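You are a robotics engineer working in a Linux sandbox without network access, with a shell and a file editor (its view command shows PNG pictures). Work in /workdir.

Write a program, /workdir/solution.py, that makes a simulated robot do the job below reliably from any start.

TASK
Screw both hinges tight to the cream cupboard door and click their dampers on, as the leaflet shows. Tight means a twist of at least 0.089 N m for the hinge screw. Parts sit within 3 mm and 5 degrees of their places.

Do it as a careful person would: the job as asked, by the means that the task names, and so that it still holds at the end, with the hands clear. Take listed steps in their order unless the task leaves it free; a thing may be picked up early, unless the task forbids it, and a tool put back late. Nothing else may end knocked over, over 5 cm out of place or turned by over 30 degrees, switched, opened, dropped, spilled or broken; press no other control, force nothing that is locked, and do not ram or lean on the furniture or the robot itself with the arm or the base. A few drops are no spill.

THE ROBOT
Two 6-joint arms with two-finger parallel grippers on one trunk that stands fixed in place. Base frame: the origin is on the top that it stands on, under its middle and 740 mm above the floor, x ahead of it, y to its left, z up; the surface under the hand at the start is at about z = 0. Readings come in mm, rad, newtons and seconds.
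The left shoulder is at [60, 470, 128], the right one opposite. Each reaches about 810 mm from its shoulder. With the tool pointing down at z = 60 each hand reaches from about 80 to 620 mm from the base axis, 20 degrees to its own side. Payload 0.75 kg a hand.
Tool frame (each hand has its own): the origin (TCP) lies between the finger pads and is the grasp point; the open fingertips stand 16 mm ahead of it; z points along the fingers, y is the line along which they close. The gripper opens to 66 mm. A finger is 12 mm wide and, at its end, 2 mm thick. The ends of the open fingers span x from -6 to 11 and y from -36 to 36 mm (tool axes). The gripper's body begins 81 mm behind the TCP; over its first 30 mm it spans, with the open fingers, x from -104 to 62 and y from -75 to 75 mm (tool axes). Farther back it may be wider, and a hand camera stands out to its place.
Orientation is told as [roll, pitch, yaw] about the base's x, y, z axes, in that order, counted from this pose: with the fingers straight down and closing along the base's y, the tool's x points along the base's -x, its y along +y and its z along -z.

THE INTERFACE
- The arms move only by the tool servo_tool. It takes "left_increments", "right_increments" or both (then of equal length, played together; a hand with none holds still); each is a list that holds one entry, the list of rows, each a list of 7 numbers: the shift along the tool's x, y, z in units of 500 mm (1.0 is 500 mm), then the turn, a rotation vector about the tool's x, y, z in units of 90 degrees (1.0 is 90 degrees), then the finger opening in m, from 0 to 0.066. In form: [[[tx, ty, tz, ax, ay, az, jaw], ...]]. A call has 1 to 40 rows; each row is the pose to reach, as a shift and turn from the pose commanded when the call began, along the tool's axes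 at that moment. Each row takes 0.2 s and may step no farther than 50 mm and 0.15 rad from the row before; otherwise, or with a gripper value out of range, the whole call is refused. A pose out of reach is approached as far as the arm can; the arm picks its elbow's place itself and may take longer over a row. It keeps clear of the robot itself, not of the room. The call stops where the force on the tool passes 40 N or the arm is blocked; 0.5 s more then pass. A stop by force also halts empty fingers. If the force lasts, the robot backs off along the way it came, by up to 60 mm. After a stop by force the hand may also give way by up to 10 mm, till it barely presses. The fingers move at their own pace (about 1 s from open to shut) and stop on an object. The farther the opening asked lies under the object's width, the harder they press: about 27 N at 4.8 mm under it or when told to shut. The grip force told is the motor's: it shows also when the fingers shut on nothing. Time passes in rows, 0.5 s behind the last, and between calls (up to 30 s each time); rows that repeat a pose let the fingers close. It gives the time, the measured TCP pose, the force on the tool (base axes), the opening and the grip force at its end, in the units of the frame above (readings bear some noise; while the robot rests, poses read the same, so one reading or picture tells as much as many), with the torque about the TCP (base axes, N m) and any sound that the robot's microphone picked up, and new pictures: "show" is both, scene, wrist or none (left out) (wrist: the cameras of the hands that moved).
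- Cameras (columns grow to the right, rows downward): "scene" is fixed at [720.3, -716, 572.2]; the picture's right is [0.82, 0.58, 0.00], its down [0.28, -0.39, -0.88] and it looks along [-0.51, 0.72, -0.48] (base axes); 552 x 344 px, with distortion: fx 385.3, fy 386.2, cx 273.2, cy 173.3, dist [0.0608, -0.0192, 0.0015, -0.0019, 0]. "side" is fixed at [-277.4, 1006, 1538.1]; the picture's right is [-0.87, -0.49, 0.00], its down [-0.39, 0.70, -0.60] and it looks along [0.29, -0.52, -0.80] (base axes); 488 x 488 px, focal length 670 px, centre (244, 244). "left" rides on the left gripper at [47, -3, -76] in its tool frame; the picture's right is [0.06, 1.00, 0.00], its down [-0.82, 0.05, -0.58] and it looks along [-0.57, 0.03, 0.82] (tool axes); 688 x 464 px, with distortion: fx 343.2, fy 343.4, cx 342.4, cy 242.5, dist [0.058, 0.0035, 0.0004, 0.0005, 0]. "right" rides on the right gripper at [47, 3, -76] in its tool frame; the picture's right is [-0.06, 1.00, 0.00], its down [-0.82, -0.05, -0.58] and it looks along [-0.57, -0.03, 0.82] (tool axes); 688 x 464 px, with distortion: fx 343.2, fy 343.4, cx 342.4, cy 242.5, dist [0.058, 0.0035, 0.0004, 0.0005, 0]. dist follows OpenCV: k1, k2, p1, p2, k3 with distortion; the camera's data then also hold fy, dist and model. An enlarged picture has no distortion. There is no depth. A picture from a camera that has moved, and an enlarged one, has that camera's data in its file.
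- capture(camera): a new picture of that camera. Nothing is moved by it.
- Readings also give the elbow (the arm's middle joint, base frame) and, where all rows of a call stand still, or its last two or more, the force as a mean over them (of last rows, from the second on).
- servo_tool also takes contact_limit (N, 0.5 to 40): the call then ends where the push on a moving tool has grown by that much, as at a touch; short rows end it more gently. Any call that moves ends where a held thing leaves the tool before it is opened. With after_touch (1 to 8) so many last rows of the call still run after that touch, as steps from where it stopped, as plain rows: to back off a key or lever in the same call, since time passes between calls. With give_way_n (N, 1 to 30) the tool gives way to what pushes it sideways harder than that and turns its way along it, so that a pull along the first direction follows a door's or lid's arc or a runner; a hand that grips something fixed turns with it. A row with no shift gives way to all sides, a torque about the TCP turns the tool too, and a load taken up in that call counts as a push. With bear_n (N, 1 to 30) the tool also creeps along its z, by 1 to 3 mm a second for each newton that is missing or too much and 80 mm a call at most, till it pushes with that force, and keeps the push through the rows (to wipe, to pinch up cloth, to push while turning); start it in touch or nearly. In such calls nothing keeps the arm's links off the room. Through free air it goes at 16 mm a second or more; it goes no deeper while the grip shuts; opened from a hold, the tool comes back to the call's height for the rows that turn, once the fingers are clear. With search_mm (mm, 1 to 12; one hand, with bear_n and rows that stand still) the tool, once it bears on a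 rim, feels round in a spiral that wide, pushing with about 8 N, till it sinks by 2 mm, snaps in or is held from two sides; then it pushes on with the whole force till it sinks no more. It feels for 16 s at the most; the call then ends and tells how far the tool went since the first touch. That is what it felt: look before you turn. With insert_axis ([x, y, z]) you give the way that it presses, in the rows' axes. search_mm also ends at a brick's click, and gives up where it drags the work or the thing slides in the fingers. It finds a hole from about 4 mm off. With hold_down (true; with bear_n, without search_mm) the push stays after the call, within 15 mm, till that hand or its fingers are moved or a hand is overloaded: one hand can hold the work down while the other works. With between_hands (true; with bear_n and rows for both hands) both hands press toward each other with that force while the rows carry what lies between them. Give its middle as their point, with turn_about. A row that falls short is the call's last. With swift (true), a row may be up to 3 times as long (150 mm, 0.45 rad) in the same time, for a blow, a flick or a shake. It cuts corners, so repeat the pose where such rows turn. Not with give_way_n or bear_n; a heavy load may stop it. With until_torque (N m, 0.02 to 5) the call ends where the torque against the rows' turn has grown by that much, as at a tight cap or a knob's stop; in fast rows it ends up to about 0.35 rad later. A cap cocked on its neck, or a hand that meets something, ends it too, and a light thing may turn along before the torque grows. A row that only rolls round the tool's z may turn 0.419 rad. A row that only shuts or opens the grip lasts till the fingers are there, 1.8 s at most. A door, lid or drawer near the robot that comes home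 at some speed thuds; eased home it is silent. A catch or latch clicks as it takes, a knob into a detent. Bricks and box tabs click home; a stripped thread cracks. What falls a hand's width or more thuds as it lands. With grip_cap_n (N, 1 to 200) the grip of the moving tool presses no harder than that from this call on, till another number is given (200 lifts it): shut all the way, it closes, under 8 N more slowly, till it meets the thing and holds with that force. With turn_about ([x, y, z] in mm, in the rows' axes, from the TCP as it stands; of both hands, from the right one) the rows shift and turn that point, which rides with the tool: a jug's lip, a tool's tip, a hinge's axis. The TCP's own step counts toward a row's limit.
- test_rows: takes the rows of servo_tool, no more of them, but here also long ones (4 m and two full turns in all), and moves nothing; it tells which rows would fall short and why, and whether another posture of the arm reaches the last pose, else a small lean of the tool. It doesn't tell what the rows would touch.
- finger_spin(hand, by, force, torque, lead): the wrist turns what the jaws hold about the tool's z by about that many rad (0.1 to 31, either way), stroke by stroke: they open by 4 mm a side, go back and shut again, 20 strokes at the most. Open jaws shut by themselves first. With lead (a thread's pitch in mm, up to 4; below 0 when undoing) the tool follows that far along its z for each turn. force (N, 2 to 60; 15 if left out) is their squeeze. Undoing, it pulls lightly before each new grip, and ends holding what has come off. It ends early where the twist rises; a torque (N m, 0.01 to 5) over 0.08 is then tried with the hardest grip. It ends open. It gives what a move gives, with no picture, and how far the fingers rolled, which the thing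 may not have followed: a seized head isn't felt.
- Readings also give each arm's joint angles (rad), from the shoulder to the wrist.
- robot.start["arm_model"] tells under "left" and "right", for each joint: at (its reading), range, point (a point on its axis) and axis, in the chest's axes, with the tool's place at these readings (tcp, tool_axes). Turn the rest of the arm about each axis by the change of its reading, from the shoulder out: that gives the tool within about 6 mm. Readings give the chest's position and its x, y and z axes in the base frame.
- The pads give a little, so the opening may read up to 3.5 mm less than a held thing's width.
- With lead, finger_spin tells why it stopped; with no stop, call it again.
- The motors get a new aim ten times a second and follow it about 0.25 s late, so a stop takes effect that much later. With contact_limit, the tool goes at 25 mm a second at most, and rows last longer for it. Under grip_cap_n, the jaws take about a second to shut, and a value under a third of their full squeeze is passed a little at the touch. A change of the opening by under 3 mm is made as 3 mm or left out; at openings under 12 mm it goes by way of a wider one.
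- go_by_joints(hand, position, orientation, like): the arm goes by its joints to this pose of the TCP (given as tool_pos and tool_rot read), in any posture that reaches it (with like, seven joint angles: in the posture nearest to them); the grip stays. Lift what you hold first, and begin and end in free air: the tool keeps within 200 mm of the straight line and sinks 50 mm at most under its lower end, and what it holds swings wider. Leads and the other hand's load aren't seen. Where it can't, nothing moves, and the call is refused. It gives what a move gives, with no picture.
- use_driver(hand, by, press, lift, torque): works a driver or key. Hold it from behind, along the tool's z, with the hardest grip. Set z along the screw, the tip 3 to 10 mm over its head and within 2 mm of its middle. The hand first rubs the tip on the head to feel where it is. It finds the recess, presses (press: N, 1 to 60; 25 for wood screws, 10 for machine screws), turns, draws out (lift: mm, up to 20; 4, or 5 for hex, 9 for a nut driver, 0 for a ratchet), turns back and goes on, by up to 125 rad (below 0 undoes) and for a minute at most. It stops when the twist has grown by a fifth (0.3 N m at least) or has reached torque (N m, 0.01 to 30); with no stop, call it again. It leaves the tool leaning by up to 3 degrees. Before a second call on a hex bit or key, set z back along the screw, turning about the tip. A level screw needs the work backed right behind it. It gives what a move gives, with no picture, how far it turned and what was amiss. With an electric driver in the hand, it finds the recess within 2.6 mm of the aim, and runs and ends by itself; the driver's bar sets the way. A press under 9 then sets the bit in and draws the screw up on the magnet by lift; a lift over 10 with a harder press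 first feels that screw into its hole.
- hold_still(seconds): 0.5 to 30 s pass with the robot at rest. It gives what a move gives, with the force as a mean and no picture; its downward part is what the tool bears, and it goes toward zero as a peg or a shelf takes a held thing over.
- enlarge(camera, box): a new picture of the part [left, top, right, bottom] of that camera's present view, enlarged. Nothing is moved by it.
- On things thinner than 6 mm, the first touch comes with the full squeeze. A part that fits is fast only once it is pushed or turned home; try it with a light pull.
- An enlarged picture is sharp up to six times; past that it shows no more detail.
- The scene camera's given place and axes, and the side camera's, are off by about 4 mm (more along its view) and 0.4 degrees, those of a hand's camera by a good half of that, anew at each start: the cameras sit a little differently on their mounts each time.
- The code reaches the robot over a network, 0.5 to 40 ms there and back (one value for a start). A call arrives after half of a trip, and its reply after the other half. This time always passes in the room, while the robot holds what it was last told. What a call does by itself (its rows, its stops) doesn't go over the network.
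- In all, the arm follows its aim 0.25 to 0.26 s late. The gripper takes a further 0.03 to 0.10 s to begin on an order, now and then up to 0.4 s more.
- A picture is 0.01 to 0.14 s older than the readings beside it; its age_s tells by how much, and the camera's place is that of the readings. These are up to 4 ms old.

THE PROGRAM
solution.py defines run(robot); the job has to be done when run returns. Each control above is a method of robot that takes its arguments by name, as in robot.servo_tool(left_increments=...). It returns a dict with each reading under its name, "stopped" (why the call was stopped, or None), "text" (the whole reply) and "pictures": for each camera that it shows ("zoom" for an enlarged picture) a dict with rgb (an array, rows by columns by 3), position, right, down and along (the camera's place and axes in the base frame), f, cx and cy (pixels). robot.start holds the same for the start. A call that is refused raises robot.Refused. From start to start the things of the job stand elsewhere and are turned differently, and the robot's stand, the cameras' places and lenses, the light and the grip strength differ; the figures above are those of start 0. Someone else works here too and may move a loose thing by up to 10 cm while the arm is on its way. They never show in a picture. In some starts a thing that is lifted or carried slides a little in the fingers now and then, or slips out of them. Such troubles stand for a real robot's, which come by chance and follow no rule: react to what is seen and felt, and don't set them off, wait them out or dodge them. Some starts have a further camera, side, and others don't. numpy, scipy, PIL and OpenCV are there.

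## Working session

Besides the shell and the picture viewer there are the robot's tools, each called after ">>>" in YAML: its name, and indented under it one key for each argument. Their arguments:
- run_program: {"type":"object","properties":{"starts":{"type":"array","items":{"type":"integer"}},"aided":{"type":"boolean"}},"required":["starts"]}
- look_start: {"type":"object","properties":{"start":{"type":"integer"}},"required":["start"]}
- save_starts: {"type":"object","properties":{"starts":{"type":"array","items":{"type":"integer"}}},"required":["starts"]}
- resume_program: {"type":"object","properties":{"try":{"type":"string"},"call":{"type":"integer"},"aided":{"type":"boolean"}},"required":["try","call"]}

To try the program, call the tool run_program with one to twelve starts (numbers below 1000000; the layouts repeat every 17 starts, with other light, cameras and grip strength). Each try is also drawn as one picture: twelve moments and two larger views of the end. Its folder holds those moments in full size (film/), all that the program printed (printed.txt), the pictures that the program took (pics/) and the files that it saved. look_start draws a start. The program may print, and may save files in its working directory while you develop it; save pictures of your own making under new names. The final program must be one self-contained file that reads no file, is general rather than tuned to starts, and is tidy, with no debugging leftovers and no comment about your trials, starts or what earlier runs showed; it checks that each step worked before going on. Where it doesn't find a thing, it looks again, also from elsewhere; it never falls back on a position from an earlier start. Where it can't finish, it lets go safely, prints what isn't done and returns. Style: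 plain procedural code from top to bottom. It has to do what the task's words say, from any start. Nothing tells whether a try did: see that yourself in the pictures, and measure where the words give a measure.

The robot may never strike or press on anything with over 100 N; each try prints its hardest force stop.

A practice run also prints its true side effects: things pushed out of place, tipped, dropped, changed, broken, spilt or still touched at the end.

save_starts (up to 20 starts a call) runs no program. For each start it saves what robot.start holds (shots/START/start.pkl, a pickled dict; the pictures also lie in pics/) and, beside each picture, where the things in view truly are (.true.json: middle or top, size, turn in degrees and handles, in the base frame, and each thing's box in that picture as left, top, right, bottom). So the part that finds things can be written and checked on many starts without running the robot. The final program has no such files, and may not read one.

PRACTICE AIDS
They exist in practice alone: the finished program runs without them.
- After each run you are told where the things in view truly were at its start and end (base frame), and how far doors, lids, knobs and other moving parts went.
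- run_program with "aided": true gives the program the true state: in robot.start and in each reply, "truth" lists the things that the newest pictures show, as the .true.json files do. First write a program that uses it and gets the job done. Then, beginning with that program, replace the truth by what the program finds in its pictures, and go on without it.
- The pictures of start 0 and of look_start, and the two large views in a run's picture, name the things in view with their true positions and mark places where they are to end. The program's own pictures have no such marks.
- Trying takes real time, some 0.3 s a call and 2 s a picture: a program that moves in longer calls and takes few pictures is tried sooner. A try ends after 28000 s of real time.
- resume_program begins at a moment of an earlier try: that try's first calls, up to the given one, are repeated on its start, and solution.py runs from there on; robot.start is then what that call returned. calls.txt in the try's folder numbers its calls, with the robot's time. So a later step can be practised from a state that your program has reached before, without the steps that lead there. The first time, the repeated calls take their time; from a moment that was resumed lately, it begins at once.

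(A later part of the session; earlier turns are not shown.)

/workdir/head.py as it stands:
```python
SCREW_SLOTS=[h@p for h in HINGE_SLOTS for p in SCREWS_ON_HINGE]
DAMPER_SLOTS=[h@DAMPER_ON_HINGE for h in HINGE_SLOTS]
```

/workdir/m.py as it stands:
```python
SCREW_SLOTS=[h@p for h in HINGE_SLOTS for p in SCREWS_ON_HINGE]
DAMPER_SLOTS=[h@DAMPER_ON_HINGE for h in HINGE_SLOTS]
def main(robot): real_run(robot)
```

>>> run_program:
  starts: [0,4,13,7,8,9]
  aided: true

```text
start 0: the program ran to its end; ended at 1396 s after 616 calls; force stops 2, the hardest at 40 N; side effects: none; picture: runs/050_start0/film.png
truly, at the start (base frame, mm): cup hinge middle [133.0, 316.0, 11.0], turned -147.0 degrees; cup hinge middle [365.0, 456.0, 11.0], turned 85.0 degrees; hinge damper middle [604.0, 325.0, 9.0], turned 45.0 degrees; hinge screw middle [131.0, -233.0, 4.0], turned 65.0 degrees; hinge screw middle [177.0, -354.0, 3.0], turned -100.0 degrees; hinge damper middle [415.0, 317.0, 9.0], turned 52.0 degrees; hinge screw middle [259.0, 43.0, 3.0], turned 24.0 degrees; electric cross screwdriver middle [390.0, -229.0, 159.0], turned -57.0 degrees; way bar (green end pushed in: it drives in; red: o middle [387.0, -231.0, 108.0], slid to 5.0 (shut -5.0, open 5.0); cupboard door middle [430.0, 80.0, 9.0], turned -90.0 degrees; tool block middle [414.0, -264.0, 35.0], turned -58.0 degrees; cross screwdriver middle [437.0, -299.0, 101.0], turned -58.0 degrees; leaflet middle [687.0, 9.0, 133.0], turned -90.0 degrees
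truly, at the end (base frame, mm): cup hinge middle [294.0, -20.0, 22.0], turned -90.0 degrees; cup hinge middle [295.0, 179.0, 22.0], turned -90.0 degrees; hinge damper middle [285.0, -20.0, 40.0], turned -90.0 degrees; hinge screw middle [335.0, 156.0, 14.0], turned -161.0 degrees; hinge screw middle [335.0, -44.0, 14.0], turned -168.0 degrees; hinge damper middle [286.0, 179.0, 40.0], turned -90.0 degrees; hinge screw middle [336.0, 204.0, 14.0], turned -98.0 degrees; hinge screw middle [335.0, 4.0, 14.0], turned 159.0 degrees; cross screwdriver middle [436.0, -299.0, 101.0], turned -57.0 degrees; electric cross screwdriver middle [390.0, -231.0, 159.0], turned -64.0 degrees; way bar (green end pushed in: it drives in; red: o middle [386.0, -232.0, 108.0], slid to 5.0 (shut -5.0, open 5.0); cupboard door middle [430.0, 79.0, 9.0], turned -90.0 degrees; tool block middle [414.0, -264.0, 35.0], turned -57.0 degrees; electric cross screwdriver shaft middle [391.0, -229.0, 55.0], turned to -9075.5 degrees (shut 0.0, open 360.0)
truly, parts that move: way bar (green end pushed in: it drives in; red: o slides from -5 (shut) to 5 (open) mm: 5 at the start, 5 to 5 on the way, 5 at the end; electric cross screwdriver shaft turns from 0 (shut) to 360 (open) degrees: 0 at the start, -9076.7 to 0 on the way, -9075.5 at the end
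cal@121 hinges@170 screws@414 driven@562 dampers@615 Both hinges are screwed tight and both dampers are on.

start 4: the program ran to its end; ended at 1510 s after 667 calls; force stops 0; side effects: none; picture: runs/050_start4/film.png
truly, at the start (base frame, mm): cup hinge middle [333.0, 342.0, 11.0], turned 69.0 degrees; cup hinge middle [261.0, 223.0, 15.0], turned 72.0 degrees; hinge damper middle [503.0, 262.0, 9.0], turned -50.0 degrees; hinge damper middle [393.0, 233.0, 9.0], turned -41.0 degrees; hinge screw middle [156.0, -214.0, 3.0], turned -104.0 degrees; cupboard door middle [430.0, -20.0, 9.0], turned -90.0 degrees; electric cross screwdriver middle [390.0, -324.0, 159.0], turned -54.0 degrees; way bar (green end pushed in: it drives in; red: o middle [386.0, -327.0, 108.0], slid to 5.0 (shut -5.0, open 5.0); electric cross screwdriver shaft middle [390.0, -324.0, 55.0], turned to 0.0 degrees (shut 0.0, open 360.0); cross screwdriver middle [440.0, -392.0, 101.0], turned -54.0 degrees; tool block middle [416.0, -359.0, 35.0], turned -54.0 degrees; leaflet middle [692.0, -52.0, 133.0], turned -90.0 degrees
truly, at the end (base frame, mm): cup hinge middle [294.0, 80.0, 22.0], turned -90.0 degrees; cup hinge middle [294.0, -120.0, 22.0], turned -90.0 degrees; hinge damper middle [286.0, -120.0, 40.0], turned -90.0 degrees; hinge screw middle [335.0, 103.0, 14.0], turned 131.0 degrees; hinge damper middle [286.0, 80.0, 40.0], turned -90.0 degrees; hinge screw middle [335.0, 55.0, 14.0], turned 67.0 degrees; electric cross screwdriver middle [389.0, -325.0, 159.0], turned -60.0 degrees; cross screwdriver middle [440.0, -391.0, 101.0], turned -54.0 degrees; way bar (green end pushed in: it drives in; red: o middle [385.0, -327.0, 108.0],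 slid to 5.0 (shut -5.0, open 5.0); electric cross screwdriver shaft middle [391.0, -324.0, 55.0], turned to -9002.7 degrees (shut 0.0, open 360.0); tool block middle [416.0, -358.0, 35.0], turned -54.0 degrees; cupboard door middle [430.0, -21.0, 9.0], turned -90.0 degrees
truly, parts that move: way bar (green end pushed in: it drives in; red: o slides from -5 (shut) to 5 (open) mm: 5 at the start, 5 to 5 on the way, 5 at the end; electric cross screwdriver shaft turns from 0 (shut) to 360 (open) degrees: 0 at the start, -9002.7 to 0 on the way, -9002.7 at the end
cal@117 hinges@197 screws@437 driven@585 dampers@666 Both hinges are screwed tight and both dampers are on.

start 13: the program ran to its end; ended at 1737 s after 786 calls; force stops 0; side effects: none; picture: runs/050_start13/film.png
truly, at the start (base frame, mm): cup hinge middle [171.0, 238.0, 11.0], turned -168.0 degrees; cup hinge middle [468.0, 199.0, 11.0], turned 90.0 degrees; hinge damper middle [522.0, 326.0, 9.0], turned 60.0 degrees; hinge screw middle [132.0, -362.0, 3.0], turned 173.0 degrees; hinge screw middle [161.0, -215.0, 3.0], turned -144.0 degrees; hinge damper middle [473.0, 453.0, 9.0], turned -80.0 degrees; hinge screw middle [374.0, -273.0, 3.0], turned -126.0 degrees; hinge screw middle [315.0, -367.0, 3.0], turned -73.0 degrees; electric cross screwdriver middle [501.0, -276.0, 159.0], turned -112.0 degrees; way bar (green end pushed in: it drives in; red: o middle [497.0, -275.0, 108.0], slid to 5.0 (shut -5.0, open 5.0); cross screwdriver middle [471.0, -355.0, 101.0], turned -112.0 degrees; electric cross screwdriver shaft middle [502.0, -277.0, 55.0], turned to 0.0 degrees (shut 0.0, open 360.0); tool block middle [486.0, -316.0, 35.0], turned -112.0 degrees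; cupboard door middle [430.0, -20.0, 9.0], turned -90.0 degrees; leaflet middle [691.0, 108.0, 133.0], turned -87.0 degrees
truly, at the end (base frame, mm): cup hinge middle [294.0, 80.0, 22.0], turned -91.0 degrees; cup hinge middle [294.0, -120.0, 22.0], turned -90.0 degrees; hinge damper middle [286.0, -120.0, 40.0], turned -90.0 degrees; hinge screw middle [335.0, 103.0, 14.0], turned -153.0 degrees; hinge screw middle [335.0, -145.0, 14.0], turned 0.0 degrees; hinge damper middle [286.0, 80.0, 40.0], turned -90.0 degrees; hinge screw middle [335.0, -97.0, 14.0], turned -34.0 degrees; hinge screw middle [335.0, 55.0, 14.0], turned -163.0 degrees; cross screwdriver middle [471.0, -355.0, 101.0], turned -111.0 degrees; electric cross screwdriver middle [502.0, -275.0, 159.0], turned -119.0 degrees; way bar (green end pushed in: it drives in; red: o middle [497.0, -273.0, 108.0], slid to 5.0 (shut -5.0, open 5.0); cupboard door middle [430.0, -21.0, 9.0], turned -90.0 degrees; tool block middle [486.0, -316.0, 35.0], turned -111.0 degrees; electric cross screwdriver shaft middle [501.0, -277.0, 55.0], turned to -9159.2 degrees (shut 0.0, open 360.0)
truly, parts that move: way bar (green end pushed in: it drives in; red: o slides from -5 (shut) to 5 (open) mm: 5 at the start, 5 to 5 on the way, 5 at the end; electric cross screwdriver shaft turns from 0 (shut) to 360 (open) degrees: 0 at the start, -9159.2 to 0 on the way, -9159.2 at the end
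cal@116 hinges@216 screws@488 driven@674 dampers@783 Both hinges are screwed tight and both dampers are on.

start 7: the program ran to its end; ended at 1434 s after 617 calls; force stops 0; side effects: none; picture: runs/050_start7/film.png
truly, at the start (base frame, mm): cup hinge middle [402.0, 313.0, 11.0], turned 87.0 degrees; cup hinge middle [231.0, 185.0, 11.0], turned 29.0 degrees; hinge damper middle [620.0, 364.0, 9.0], turned 138.0 degrees; hinge screw middle [415.0, -276.0, 3.0], turned -28.0 degrees; hinge damper middle [551.0, 219.0, 9.0], turned -26.0 degrees; hinge screw middle [182.0, -92.0, 3.0], turned -19.0 degrees; hinge screw middle [123.0, -162.0, 3.0], turned -157.0 degrees; cupboard door middle [430.0, -20.0, 9.0], turned -90.0 degrees; electric cross screwdriver middle [504.0, -284.0, 159.0], turned -91.0 degrees; way bar (green end pushed in: it drives in; red: o middle [499.0, -285.0, 108.0], slid to 5.0 (shut -5.0, open 5.0); electric cross screwdriver shaft middle [505.0, -285.0, 55.0], turned to 0.0 degrees (shut 0.0, open 360.0); cross screwdriver middle [504.0, -369.0, 101.0], turned -91.0 degrees; tool block middle [504.0, -327.0, 35.0], turned -91.0 degrees; leaflet middle [696.0, -16.0, 133.0], turned -89.0 degrees
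truly, at the end (base frame, mm): cup hinge middle [295.0, -120.0, 22.0], turned -91.0 degrees; cup hinge middle [294.0, 80.0, 22.0], turned -90.0 degrees; hinge damper middle [286.0, 80.0, 40.0], turned -90.0 degrees; hinge screw middle [336.0, 104.0, 14.0], turned 156.0 degrees; hinge damper middle [286.0, -120.0, 40.0], turned -90.0 degrees; hinge screw middle [336.0, 56.0, 14.0], turned 102.0 degrees; hinge screw middle [335.0, -96.0, 14.0], turned -34.0 degrees; cross screwdriver middle [502.0, -370.0, 101.0], turned -90.0 degrees; electric cross screwdriver middle [502.0, -284.0, 159.0], turned -103.0 degrees; way bar (green end pushed in: it drives in; red: o middle [498.0, -283.0, 108.0], slid to 5.0 (shut -5.0, open 5.0); cupboard door middle [430.0, -20.0, 9.0], turned -90.0 degrees; tool block middle [504.0, -328.0, 35.0], turned -90.0 degrees; electric cross screwdriver shaft middle [504.0, -285.0, 55.0], turned to -8974.3 degrees (shut 0.0, open 360.0)
truly, parts that move: way bar (green end pushed in: it drives in; red: o slides from -5 (shut) to 5 (open) mm: 5 at the start, 5 to 5 on the way, 5 at the end; electric cross screwdriver shaft turns from 0 (shut) to 360 (open) degrees: 0 at the start, -8974.3 to 0 on the way, -8974.3 at the end
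cal@122 hinges@189 screws@373 driven@540 dampers@616 Both hinges are screwed tight and both dampers are on.

start 8: the program ran to its end; ended at 1368 s after 604 calls; force stops 0; side effects: none; picture: runs/050_start8/film.png
truly, at the start (base frame, mm): cup hinge middle [270.0, 455.0, 11.0], turned -154.0 degrees; cup hinge middle [183.0, 222.0, 11.0], turned -106.0 degrees; hinge damper middle [410.0, 414.0, 9.0], turned 142.0 degrees; hinge screw middle [132.0, -141.0, 3.0], turned -162.0 degrees; hinge damper middle [200.0, 60.0, 9.0], turned -13.0 degrees; hinge screw middle [139.0, -82.0, 3.0], turned 175.0 degrees; electric cross screwdriver middle [470.0, -308.0, 159.0], turned -125.0 degrees; way bar (green end pushed in: it drives in; red: o middle [466.0, -306.0, 108.0], slid to 5.0 (shut -5.0, open 5.0); cupboard door middle [430.0, -20.0, 9.0], turned -90.0 degrees; cross screwdriver middle [423.0, -378.0, 101.0], turned -125.0 degrees; electric cross screwdriver shaft middle [470.0, -309.0, 55.0], turned to 0.0 degrees (shut 0.0, open 360.0); tool block middle [446.0, -344.0, 35.0], turned -125.0 degrees; leaflet middle [694.0, -41.0, 133.0], turned -90.0 degrees
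truly, at the end (base frame, mm): cup hinge middle [295.0, -120.0, 22.0], turned -90.0 degrees; cup hinge middle [295.0, 80.0, 22.0], turned -90.0 degrees; hinge damper middle [286.0, -120.0, 40.0], turned -90.0 degrees; hinge screw middle [336.0, -96.0, 14.0], turned -115.0 degrees; hinge damper middle [286.0, 80.0, 40.0], turned -90.0 degrees; hinge screw middle [336.0, 104.0, 14.0], turned -129.0 degrees; cross screwdriver middle [423.0, -378.0, 101.0], turned -125.0 degrees; electric cross screwdriver middle [470.0, -306.0, 159.0], turned -134.0 degrees; way bar (green end pushed in: it drives in; red: o middle [466.0, -304.0, 108.0], slid to 5.0 (shut -5.0, open 5.0); tool block middle [446.0, -344.0, 35.0], turned -125.0 degrees; electric cross screwdriver shaft middle [471.0, -309.0, 55.0], turned to -9318.9 degrees (shut 0.0, open 360.0); cupboard door middle [430.0, -20.0, 9.0], turned -90.0 degrees
truly, parts that move: way bar (green end pushed in: it drives in; red: o slides from -5 (shut) to 5 (open) mm: 5 at the start, 5 to 5 on the way, 5 at the end; electric cross screwdriver shaft turns from 0 (shut) to 360 (open) degrees: 0 at the start, -9319 to 0 on the way, -9318.9 at the end
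cal@112 hinges@190 screws@376 driven@533 dampers@603 Both hinges are screwed tight and both dampers are on.

start 9: the program ran to its end; ended at 3431 s after 1531 calls; force stops 0; side effects: none; picture: runs/050_start9/film.png
truly, at the start (base frame, mm): cup hinge middle [268.0, 404.0, 11.0], turned 38.0 degrees; cup hinge middle [288.0, 233.0, 15.0], turned -73.0 degrees; hinge damper middle [504.0, 348.0, 9.0], turned 18.0 degrees; hinge screw middle [143.0, -173.0, 3.0], turned 77.0 degrees; hinge damper middle [411.0, 225.0, 9.0], turned 0.0 degrees; hinge screw middle [313.0, -326.0, 3.0], turned -57.0 degrees; electric cross screwdriver middle [412.0, -288.0, 159.0], turned -62.0 degrees; way bar (green end pushed in: it drives in; red: o middle [408.0, -290.0, 108.0], slid to 5.0 (shut -5.0, open 5.0); electric cross screwdriver shaft middle [413.0, -287.0, 55.0], turned to 0.0 degrees (shut 0.0, open 360.0); cupboard door middle [430.0, -20.0, 9.0], turned -90.0 degrees; tool block middle [434.0, -325.0, 35.0], turned -62.0 degrees; leaflet middle [692.0, -6.0, 133.0], turned -90.0 degrees
truly, at the end (base frame, mm): cup hinge middle [295.0, -120.0, 22.0], turned -90.0 degrees; cup hinge middle [295.0, 80.0, 22.0], turned -89.0 degrees; hinge damper middle [287.0, 80.0, 40.0], turned -91.0 degrees; hinge screw middle [336.0, -96.0, 14.0], turned 150.0 degrees; hinge screw middle [336.0, 56.0, 14.0], turned 81.0 degrees; hinge damper middle [286.0, -120.0, 40.0], turned -90.0 degrees; hinge screw middle [336.0, 104.0, 14.0], turned -169.0 degrees; hinge screw middle [335.0, -144.0, 14.0], turned 17.0 degrees; cross screwdriver middle [453.0, -361.0, 101.0], turned -60.0 degrees; electric cross screwdriver shaft middle [406.0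, -288.0, 142.0], turned to -15633.1 degrees (shut 0.0, open 360.0); way bar (green end pushed in: it drives in; red: o middle [389.0, -322.0, 104.0], slid to -5.0 (shut -5.0, open 5.0); electric cross screwdriver middle [368.0, -347.0, 65.0], turned 30.0 degrees; tool block middle [431.0, -325.0, 35.0], turned -60.0 degrees; cupboard door middle [430.0, -20.0, 9.0], turned -90.0 degrees
truly, parts that move: way bar (green end pushed in: it drives in; red: o slides from -5 (shut) to 5 (open) mm: 5 at the start, -5 to 5 on the way, -5 at the end; electric cross screwdriver shaft turns from 0 (shut) to 360 (open) degrees: 0 at the start, -15633.1 to 0 on the way, -15633.1 at the end
cal@114 hinges@193 screws@861 driven@992 dampers@1530 Not done: 1 drivers to put back
```

```bash
cd /workdir; grep -v -E 'best_fit|register|find_load|play in feed|hover' runs/050_start9/trace.txt | sed -n '/## screws/,/## driven/p' | cut -c1-250 | head -70
```

```text
## screws 861
861-862 bend_wrist True
862-865 locate_driver True
865-868 bend_wrist True
870-871 find_handle <[ -15.2 -266.   151.6] z[-0. -0.  1.]> [2.48 0.86 2.06] [ 0.01 -0.17  5.64] tool [ -16.92 -266.04  205.63]
861-876 take_driver True
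878-879 sight_bit [147.26  -0.04 -12.24] [173.94 206.71 109.72]
880-881 sight_bit [143.64   1.63  -4.09] [-140.88  167.26   97.89]
877-881 locate_bit True [144.67  -0.74  -4.71] tip [-2.54 -3.29 22.37]
885   play in drive_screw nose [-94.15 -75.71  32.93] tips [-84.68 -63.28 178.23] F (1.00 2.30 3.30) 
876-898 drive_screw True
902-903 sight_bit [142.02  -2.58   4.85] [164.67 138.69 139.08]
905-906 sight_bit [143.65   0.4   -2.32] [-226.03  131.36  181.67]
900-906 locate_bit True [145.17  -1.62  -1.84] tip [ 2.76  2.06 23.13]
910   play in drive_screw nose [ -93.9  -123.31   32.7 ] tips [ -83.61 -112.1   178.18] F (0.40 -0.40 5.00) click
898-926 drive_screw True
930-931 sight_bit [147.05  -0.44   2.54] [192.5   -0.7  117.24]
932-933 sight_bit [147.08  -3.9    2.16] [-85.1  229.37 172.65]
928-933 locate_bit True [145.95  -2.5    3.47] tip [ 3.07  6.1  25.18]
938   play in drive_screw nose [-94.5  124.28  32.53] tips [-87.92 138.57 178.19] F (0.70 -0.30 3.90) click
926-952 drive_screw True
956-957 sight_bit [146.89  -4.81  16.03] [-201.58  119.46   99.59]
958-959 sight_bit [126.83   5.15  16.77] [ 27.87 180.63  94.8 ]
960-961 sight_bit [143.17  -1.37  14.09] [-47.49 256.4  105.76]
963-964 sight_bit [143.71   1.07  11.41] [-189.36  112.22  126.8 ]
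967-968 sight_bit [124.36 -17.18  -4.84] [ 81.39 222.66 146.37]
969-970 sight_bit [145.96  -2.74  14.71] [-117.05  207.33   97.88]
954-970 locate_bit True [146.14  -3.05  14.74] tip [ 8.58  0.55 20.77]
974-975 sight_bit [145.24  -0.77  13.14] [-183.49   69.27   91.5 ]
978-979 sight_bit [144.02   0.83  18.34] [ 86.72 235.45 102.01]
971-979 locate_bit True [145.8   -2.62  15.  ] tip [ 1.61  4.08 26.6 ]
983   play in return_driver nose [ -14.82 -267.61   57.36] tips [  -0.23 -261.25  202.32] F (0.70 0.20 3.90) click
988-989 find_handle <[ -17.3 -268.1  150.6] z[-0. -0.  1.]> [-2.08 -2.12  0.58] [ 0.07 -0.05  2.83] tool [ -12.87 -266.47  211.53]
990-992 bend_wrist True
952-992 return_driver True
## driven 992
## screws 1290
1291-1292 bend_wrist True
1292-1294 locate_driver True
1294-1296 bend_wrist True
1298-1299 find_handle <[ -17.  -268.1  140. ] z[ 0.   -0.01  1.  ]> [ 3.01  4.02 -9.18] [ 0.34  0.   -0.24] tool [ -19.68 -271.6   203.79]
1290-1304 take_driver True
1307-1308 sight_bit [143.55  -1.29   1.56] [158.06  58.06 114.65]
1310-1311 sight_bit [144.69  -5.13  -0.47] [-155.31  127.41  101.87]
1305-1311 locate_bit True [143.46  -0.98   0.83] tip [ 0.06  3.84 24.74]
1314   play in drive_screw nose [-94.    75.44  33.33] tips [-87.36  89.1  176.8 ] F (0.30 2.60 2.60) 
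1304-1325 drive_screw True
1329-1330 sight_bit [125.81  -9.88  -2.02] [ 98.34 270.64 140.71]
1333-1334 sight_bit [143.61  -0.77   6.95] [-241.15  138.97  175.33]
1335-1336 sight_bit [143.35   1.19   6.93] [-196.17  233.81  122.31]
1327-1336 locate_bit True [144.45  -1.99   7.8 ] tip [ 5.12  1.08 17.19]
1340   play in return_driver nose [  -7.07 -268.08   72.77] tips [  -0.01 -263.35  217.22] F (1.00 2.00 8.40) click
1345   play in return_driver nose [  -1.29 -267.96   72.79] tips [   4.82 -262.61  217.25] F (3.30 1.40 9.40) click
1350   play in return_driver nose [ -11.55 -266.8    72.96] tips [  -3.68 -262.63  217.37] F (0.30 0.80 10.50) click
1359   play in return_driver nose [  -4.53 -262.6    72.65] tips [   2.83 -258.8   217.1 ] F (3.30 -0.40 8.70) click
1365   play in return_driver nose [  -8.66 -269.51   72.9 ] tips [  -1.84 -265.48  217.38] F (0.60 -0.80 9.70) click
1370   play in return_driver nose [  -9.38 -263.41   72.87] tips [  -1.3  -259.88  217.3 ] F (0.30 0.50 10.10) click
1376   play in return_driver nose [  -5.2  -270.73   73.58] tips [   1.9  -266.41  218.03] F (0.90 2.20 9.90) click
1383   play in return_driver nose [   1.24 -266.73   73.7 ] tips [   8.32 -262.38  218.16] F (2.40 0.40 9.80) click
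1388   play in return_driver nose [ -14.17 -265.79   73.49] tips [  -8.01 -261.98  218.  ] F (0.30 1.00 10.20) click
1393   play in return_driver nose [  -3.25 -259.09   73.45] tips [   4.18 -255.37  217.9 ] F (-0.60 -0.10 9.70) click
1399   play in return_driver nose [ -10.18 -273.45   73.42] tips [  -2.65 -269.98  217.88] F (2.40 -1.70 9.80) click
1403   play in return_driver nose [ -11.7  -258.51   73.37] tips [  -3.71 -255.21  217.81] F (1.40 -0.70 10.00) click
1408   play in return_driver nose [  -2.78 -273.49   73.23] tips [   4.8  -269.78  217.67] F (0.80 0.10 10.60) click
1413   play in return_driver nose [   3.7  -266.46   69.33] tips [  12.72 -262.46  213.69] F (3.50 0.60 0.80) click
1418   play in return_driver nose [ -19.29 -266.71   71.82] tips [ -11.91 -263.12  216.28] F (3.00 -0.70 9.10) click
1424   play in return_driver nose [  -9.34 -257.67   58.96] tips [   4.2  -251.77  202.9 ] F (3.50 -0.30 3.60) click
1429-1430 find_handle None   tool [  -9.85 -256.53  211.89]
1431-1433 bend_wrist True
1325-1433 return_driver False
```

View /workdir/runs/050_start9/film.png

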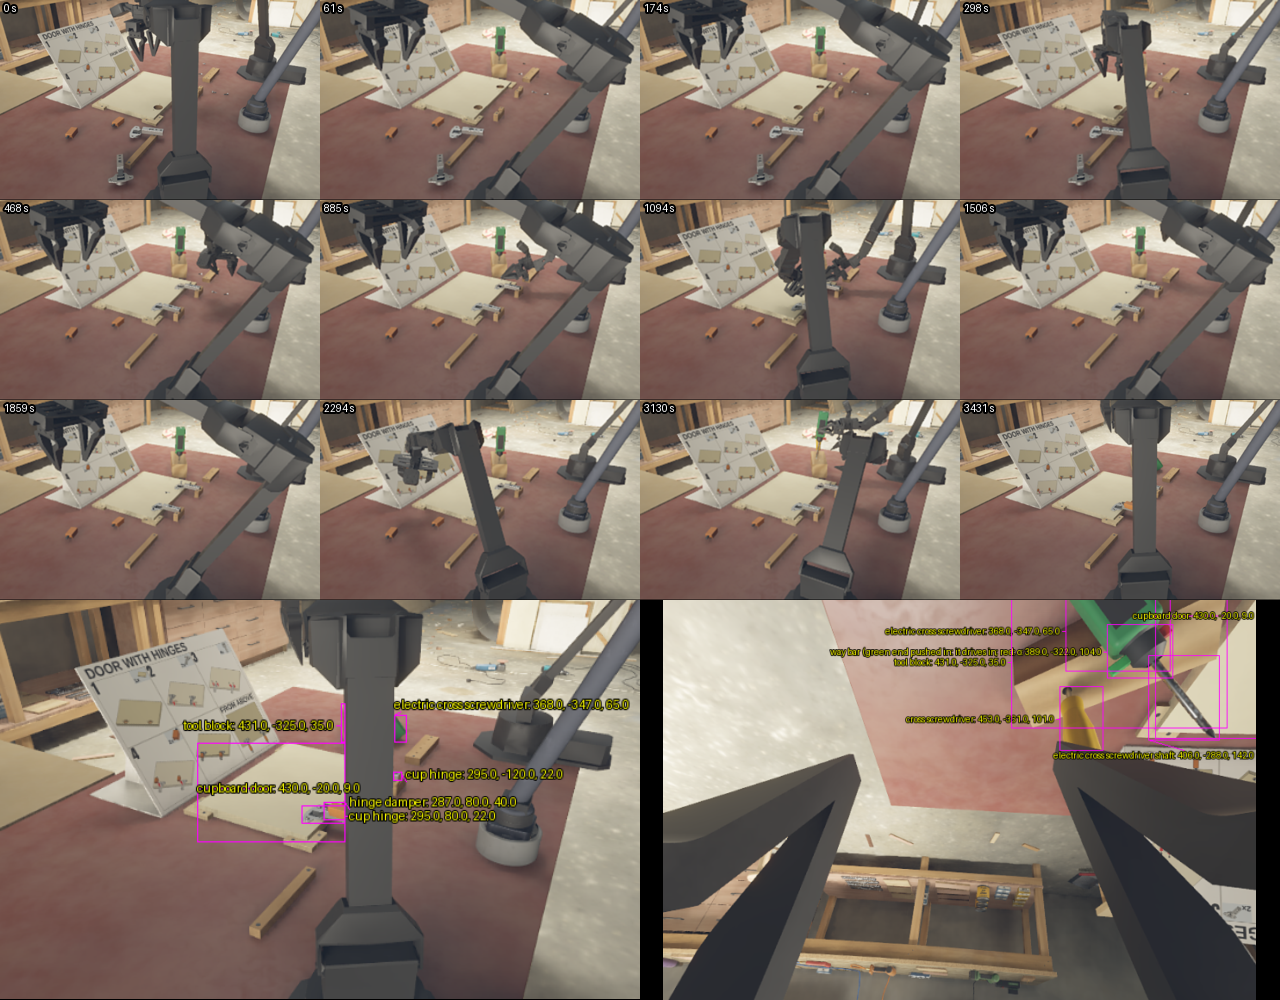

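```bash
cd /workdir; ls; wc -l src/*.py dev.py m.py head.py; cat src/i_driver.py
```

```text
H.pkl
H2.pkl
an.py
an2.py
an3.py
build.sh
cards.py
dev.py
ed.py
fits.pkl
gb.pkl
head.py
lib.py
lib0.py
lib1.py
lst.py
m.py
m_full.py
mont.py
pics
plot.py
runs
shots
show.py
solution.py
src
src_old1
src_old2
src_old3
src_old4
start0
t.py
t2.py
v
vis1.py
viz.py
   178 src/a_geometry.py
   179 src/b_motion.py
   250 src/c_door.py
   278 src/d_parts.py
   190 src/e_room.py
   234 src/f_survey.py
   121 src/g_find.py
   370 src/h_handle.py
   174 src/i_driver.py
    64 src/z_run.py
   122 dev.py
     3 m.py
     2 head.py
  2165 total
# ---------------------------------------------------------------- the electric driver

DRIVER = kind_of_part(
    name='driver', boxes=[(-21, 21, -21, 21, -34, 76), (-30, 30, -14, 14, -58, -34), (-3, 3, -3, 3, -144, -58)],
    width=41.7, opening=66, weight=3.3, nose=DRIVER_TIP, turns=np.arange(-20, 21) * 0.08, lead_in=7, accuracy=0.7)
DRIVER_GRIP = pose(rotation=attitude(0, -np.pi / 2))
SEATED = 9.8        # how far a screw goes in from where it stands


def find_handle(robot, arm, frame):
    """The pose of the standing driver near a frame, as the camera under the level hand sees it, or None."""
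    frames = [frame @ pose([ahead, 0, 0]) for ahead in (0, -6, 6)]
    return match(green_only(look(robot, arm)), handle_model, frames, 14, 1.2, [4, 4, 0.5, 0.003, 0.003, 0.05])


def bend_wrist(robot, job, arm, bent):
    """Parks the arm with its wrist bent down (1) or up (-1)."""
    return park(robot, job, arm) and (arm['bent'] == bent or swing(robot, arm, [PARKED[bent]]))


def take_driver(robot, job, arm):
    """Comes down over the standing driver with the hand level, grips its handle and draws it out of the tool block."""
    if not (park(robot, job, arm['other']) and bend_wrist(robot, job, arm, 1) and locate_driver(robot, job)
            and bend_wrist(robot, job, arm, -1)):
        return False
    turns = [job['driver'] @ pose(rotation=about_z(angle)) for angle in (0, 0.15, -0.15, 0.3, -0.3)]
    frame = next((turned for turned in turns if all(within_range(joints_for(arm, shifted(turned @ DRIVER_GRIP, UP * height)), 0.08)
                                                    for height in (0, 60, 120))), turns[0])
    above = shifted(frame @ DRIVER_GRIP, UP * 95)
    if not travel(robot, job, arm, joints_for(arm, above)):
        return False
    seen = find_handle(robot, arm, job['driver']) if slide(robot, arm, shifted(above, -UP * 40), 8) else None
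    if seen is not None:
        job['driver'], frame = (pose([*seen[:2, 3], STANDING], other[:3, :3]) for other in (job['driver'], frame))
        if all(slide(robot, arm, shifted(frame @ DRIVER_GRIP, UP * height), 8) for height in (50, 0)):
            set_jaw(robot, arm, 0)
    arm['load'], arm['held'], arm['weight'] = DRIVER, inverse(DRIVER_GRIP), DRIVER['weight']
    if not holding(arm):
        let_go(robot, arm, above[2, 3] - tool_now(arm)[2, 3])
        return False
    job['home'] = frame
    map_tool_block(job, BLOCK_TOP + 2)
    return rise(robot, arm, 100, 6) and holding(arm)


def sight_bit(robot, arm, model, landmark, radius):
    """The other hand's line of sight to the bit's tip, measured against a landmark: two points in the tool's frame, or None."""
    watcher, frame = arm['other'], load_now(arm)
    picture = zoom(robot, watcher, (landmark[:3, 3] + apply(frame, DRIVER_TIP)) / 2, 50)
    if not register(picture, watcher, model, landmark, radius, 0.4):
        return None
    tips = [frame @ pose(rotation=about_y(pitch)) @ pose(DRIVER_TIP) for pitch in np.arange(-4, 5) * 0.075]
    quality, bit = best_fit(picture, bit_model, tips, 18, 0.45, [2, 2, 2, 0.04, 0.04, 0.04], np.eye(3), False)
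    return apply(inverse(tool_now(arm)), [picture['pose'][:3, 3], bit[:3, 3]]) if quality > 0.55 else None


def crossing(line, other):
    """Where two lines, each given by two points, meet; None if they miss each other or run too much alike."""
    ways = np.array([direction(line[1] - line[0]), direction(other[1] - other[0])])
    lengths = np.linalg.lstsq(ways.T * [1, -1], other[1] - line[1], rcond=None)[0]
    ends = np.array([line[1], other[1]]) + lengths[:, None] * ways
    return ends.mean(0) if norm(ends[0] - ends[1]) < 1.6 and norm(np.cross(*ways)) > 0.35 else None


def locate_bit(robot, job, arm, model, landmark, radius):
    """Has the other hand look at the bit and a landmark from two sides, and corrects how the driver sits in the fingers."""
    watcher, target, sights, lines = arm['other'], landmark[:3, 3] + UP * 4, [], []
    set_calibration(watcher, watcher['fit'])
    posts = watch_posts(job, watcher, target, (170, 330), (0.7, 1.2))
    if len(posts) < 20:
        posts += watch_posts(job, watcher, target, (330, 560), (0.7, 1.25))
    for _ in range(7):
        if not posts:
            break
        others = np.array(sights or [sight for _, sight in posts])
        q, sight = min(posts, key=lambda post: 0.01 * effort(watcher, post[0]) + 0.3 * abs(post[1][2])
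                       - norm(np.cross(others, post[1]), axis=1).mean())
        posts = [post for post in posts if norm(post[1] - sight) > 0.1]
        set_calibration(watcher, watcher['fit'])
        line = sight_bit(robot, arm, model, landmark, radius) if travel(robot, job, watcher, q) else None
        if line is None:
            continue
        for tip in (crossing(line, earlier) for earlier in lines):
            if tip is not None:
                arm['held'] = aligned(tip, -tip, arm['held']) @ pose(-DRIVER_TIP)
                return True
        sights, lines = sights + [sight], lines + [line]
    return False


def aim_bit(robot, job, arm, place, model, landmark, radius):
    """Holds the driver a little over a place and measures its bit there. False if it can't get there or the bit doesn't show."""
    over = shifted(place, UP * 20)
    for _ in range(3):
        if not (holding(arm) and travel(robot, job, arm, joints_for(arm, over @ inverse(arm['held'])))):
            return False
        before = nose_miss(arm, over) - tool_now(arm)[:3, 3]
        if not locate_bit(robot, job, arm, model, landmark, radius):
            return False
        if norm(nose_miss(arm, over) - tool_now(arm)[:3, 3] - before) < 8:
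            break
    return True


def feed(robot, arm, place):
    """Follows the screw straight down with an even push, which sets the driver going. True when its clutch clicks."""
    arm['heard'], force = '', 8.0
    tool, point = place @ inverse(arm['held']), apply(arm['held'], DRIVER_TIP)
    for _ in range(24):
        height = nose_miss(arm, place)[2]
        q = joints_for(arm, shifted(tool, UP * (height - 2)))
        way = np.sign(joints_for(arm, shifted(tool, UP * (height - 12))) - q)
        moved = play(robot, arm, [q + lag(arm, q, way) + strain(arm, q, -UP * force, point)] * 5)
        miss = nose_miss(arm, place)
        force += 2 * (height - miss[2] < 0.4)
        if 'click' in arm['heard'] or not moved or norm(miss[:2]) > 3.5 or miss[2] < -SEATED - 7 or force > 16:
            break
    return 'click' in arm['heard']


def drive_screw(robot, job, arm, slot):
    """Drives the screw that stands at a slot. True if it goes down all the way and the clutch clicks."""
    for attempt in range(3):
        cost, place = best_place(job, arm, DRIVER, inverse(arm['held']), pose(apply(slot, UP * HEAD_HEIGHT) - DRIVER_TIP))
        if not (cost < np.inf and park(robot, job, arm['other'])
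                and aim_bit(robot, job, arm, place, head_model, slot, 12 if attempt else 6)):
            continue
        plunge = line_up(robot, arm, place, 3)
        clicked = bool(plunge) and play(robot, arm, plunge) and feed(robot, arm, place)
        depth = -nose_miss(arm, place)[2]
        relax(robot, arm)
        rise(robot, arm, depth + 22, 6)
        if clicked and (attempt or depth > SEATED):
            return True
    return False


def return_driver(robot, job, arm):
    """Stands the driver in the tool block again. True if it is seen to stand there, free of the hand."""
    home = job['home']
    hole = pose([*home[:2, 3], BLOCK_TOP])
    over = pose(apply(hole, -DRIVER_TIP), home[:3, :3])
    park(robot, job, arm['other'])
    aim_bit(robot, job, arm, over, block_hole_model, hole, 8)
    for offset in probes(4, 8, 12):
        plunge = holding(arm) and norm(nose_miss(arm, over)) < 60 and line_up(robot, arm, shifted(over, offset), 14)
        if not plunge:
            return False
        if play(robot, arm, plunge) and nose_miss(arm, over)[2] < -9 and norm(nose_miss(arm, shifted(over, offset))[:2]) < 7:
            slide(robot, arm, shifted(home, offset - UP * 2) @ inverse(arm['held']), 4)
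            if nose_miss(arm, over)[2] < -45:
                break
        relax(robot, arm)
        rise(robot, arm, 15 - nose_miss(arm, over)[2], 5)
    else:
        return False
    let_go(robot, arm, 55)
    standing = find_handle(robot, arm, home)
    rise(robot, arm, 50, 8)
    map_tool_block(job, 230)
    bend_wrist(robot, job, arm, 1)
    return standing is not None


def drive_screws(robot, job, slots):
    """Fetches the driver, drives the screws that stand at these slots and puts it back. Gives the slots that aren't done."""
    arm = job['arms']['right']
    if not any(take_driver(robot, job, arm) for _ in range(3)):
        return slots
    left = [slot for slot in slots if not drive_screw(robot, job, arm, slot)]
    for _ in range(3):
        if arm['load'] and return_driver(robot, job, arm):
            job['home'] = None
    return left
```

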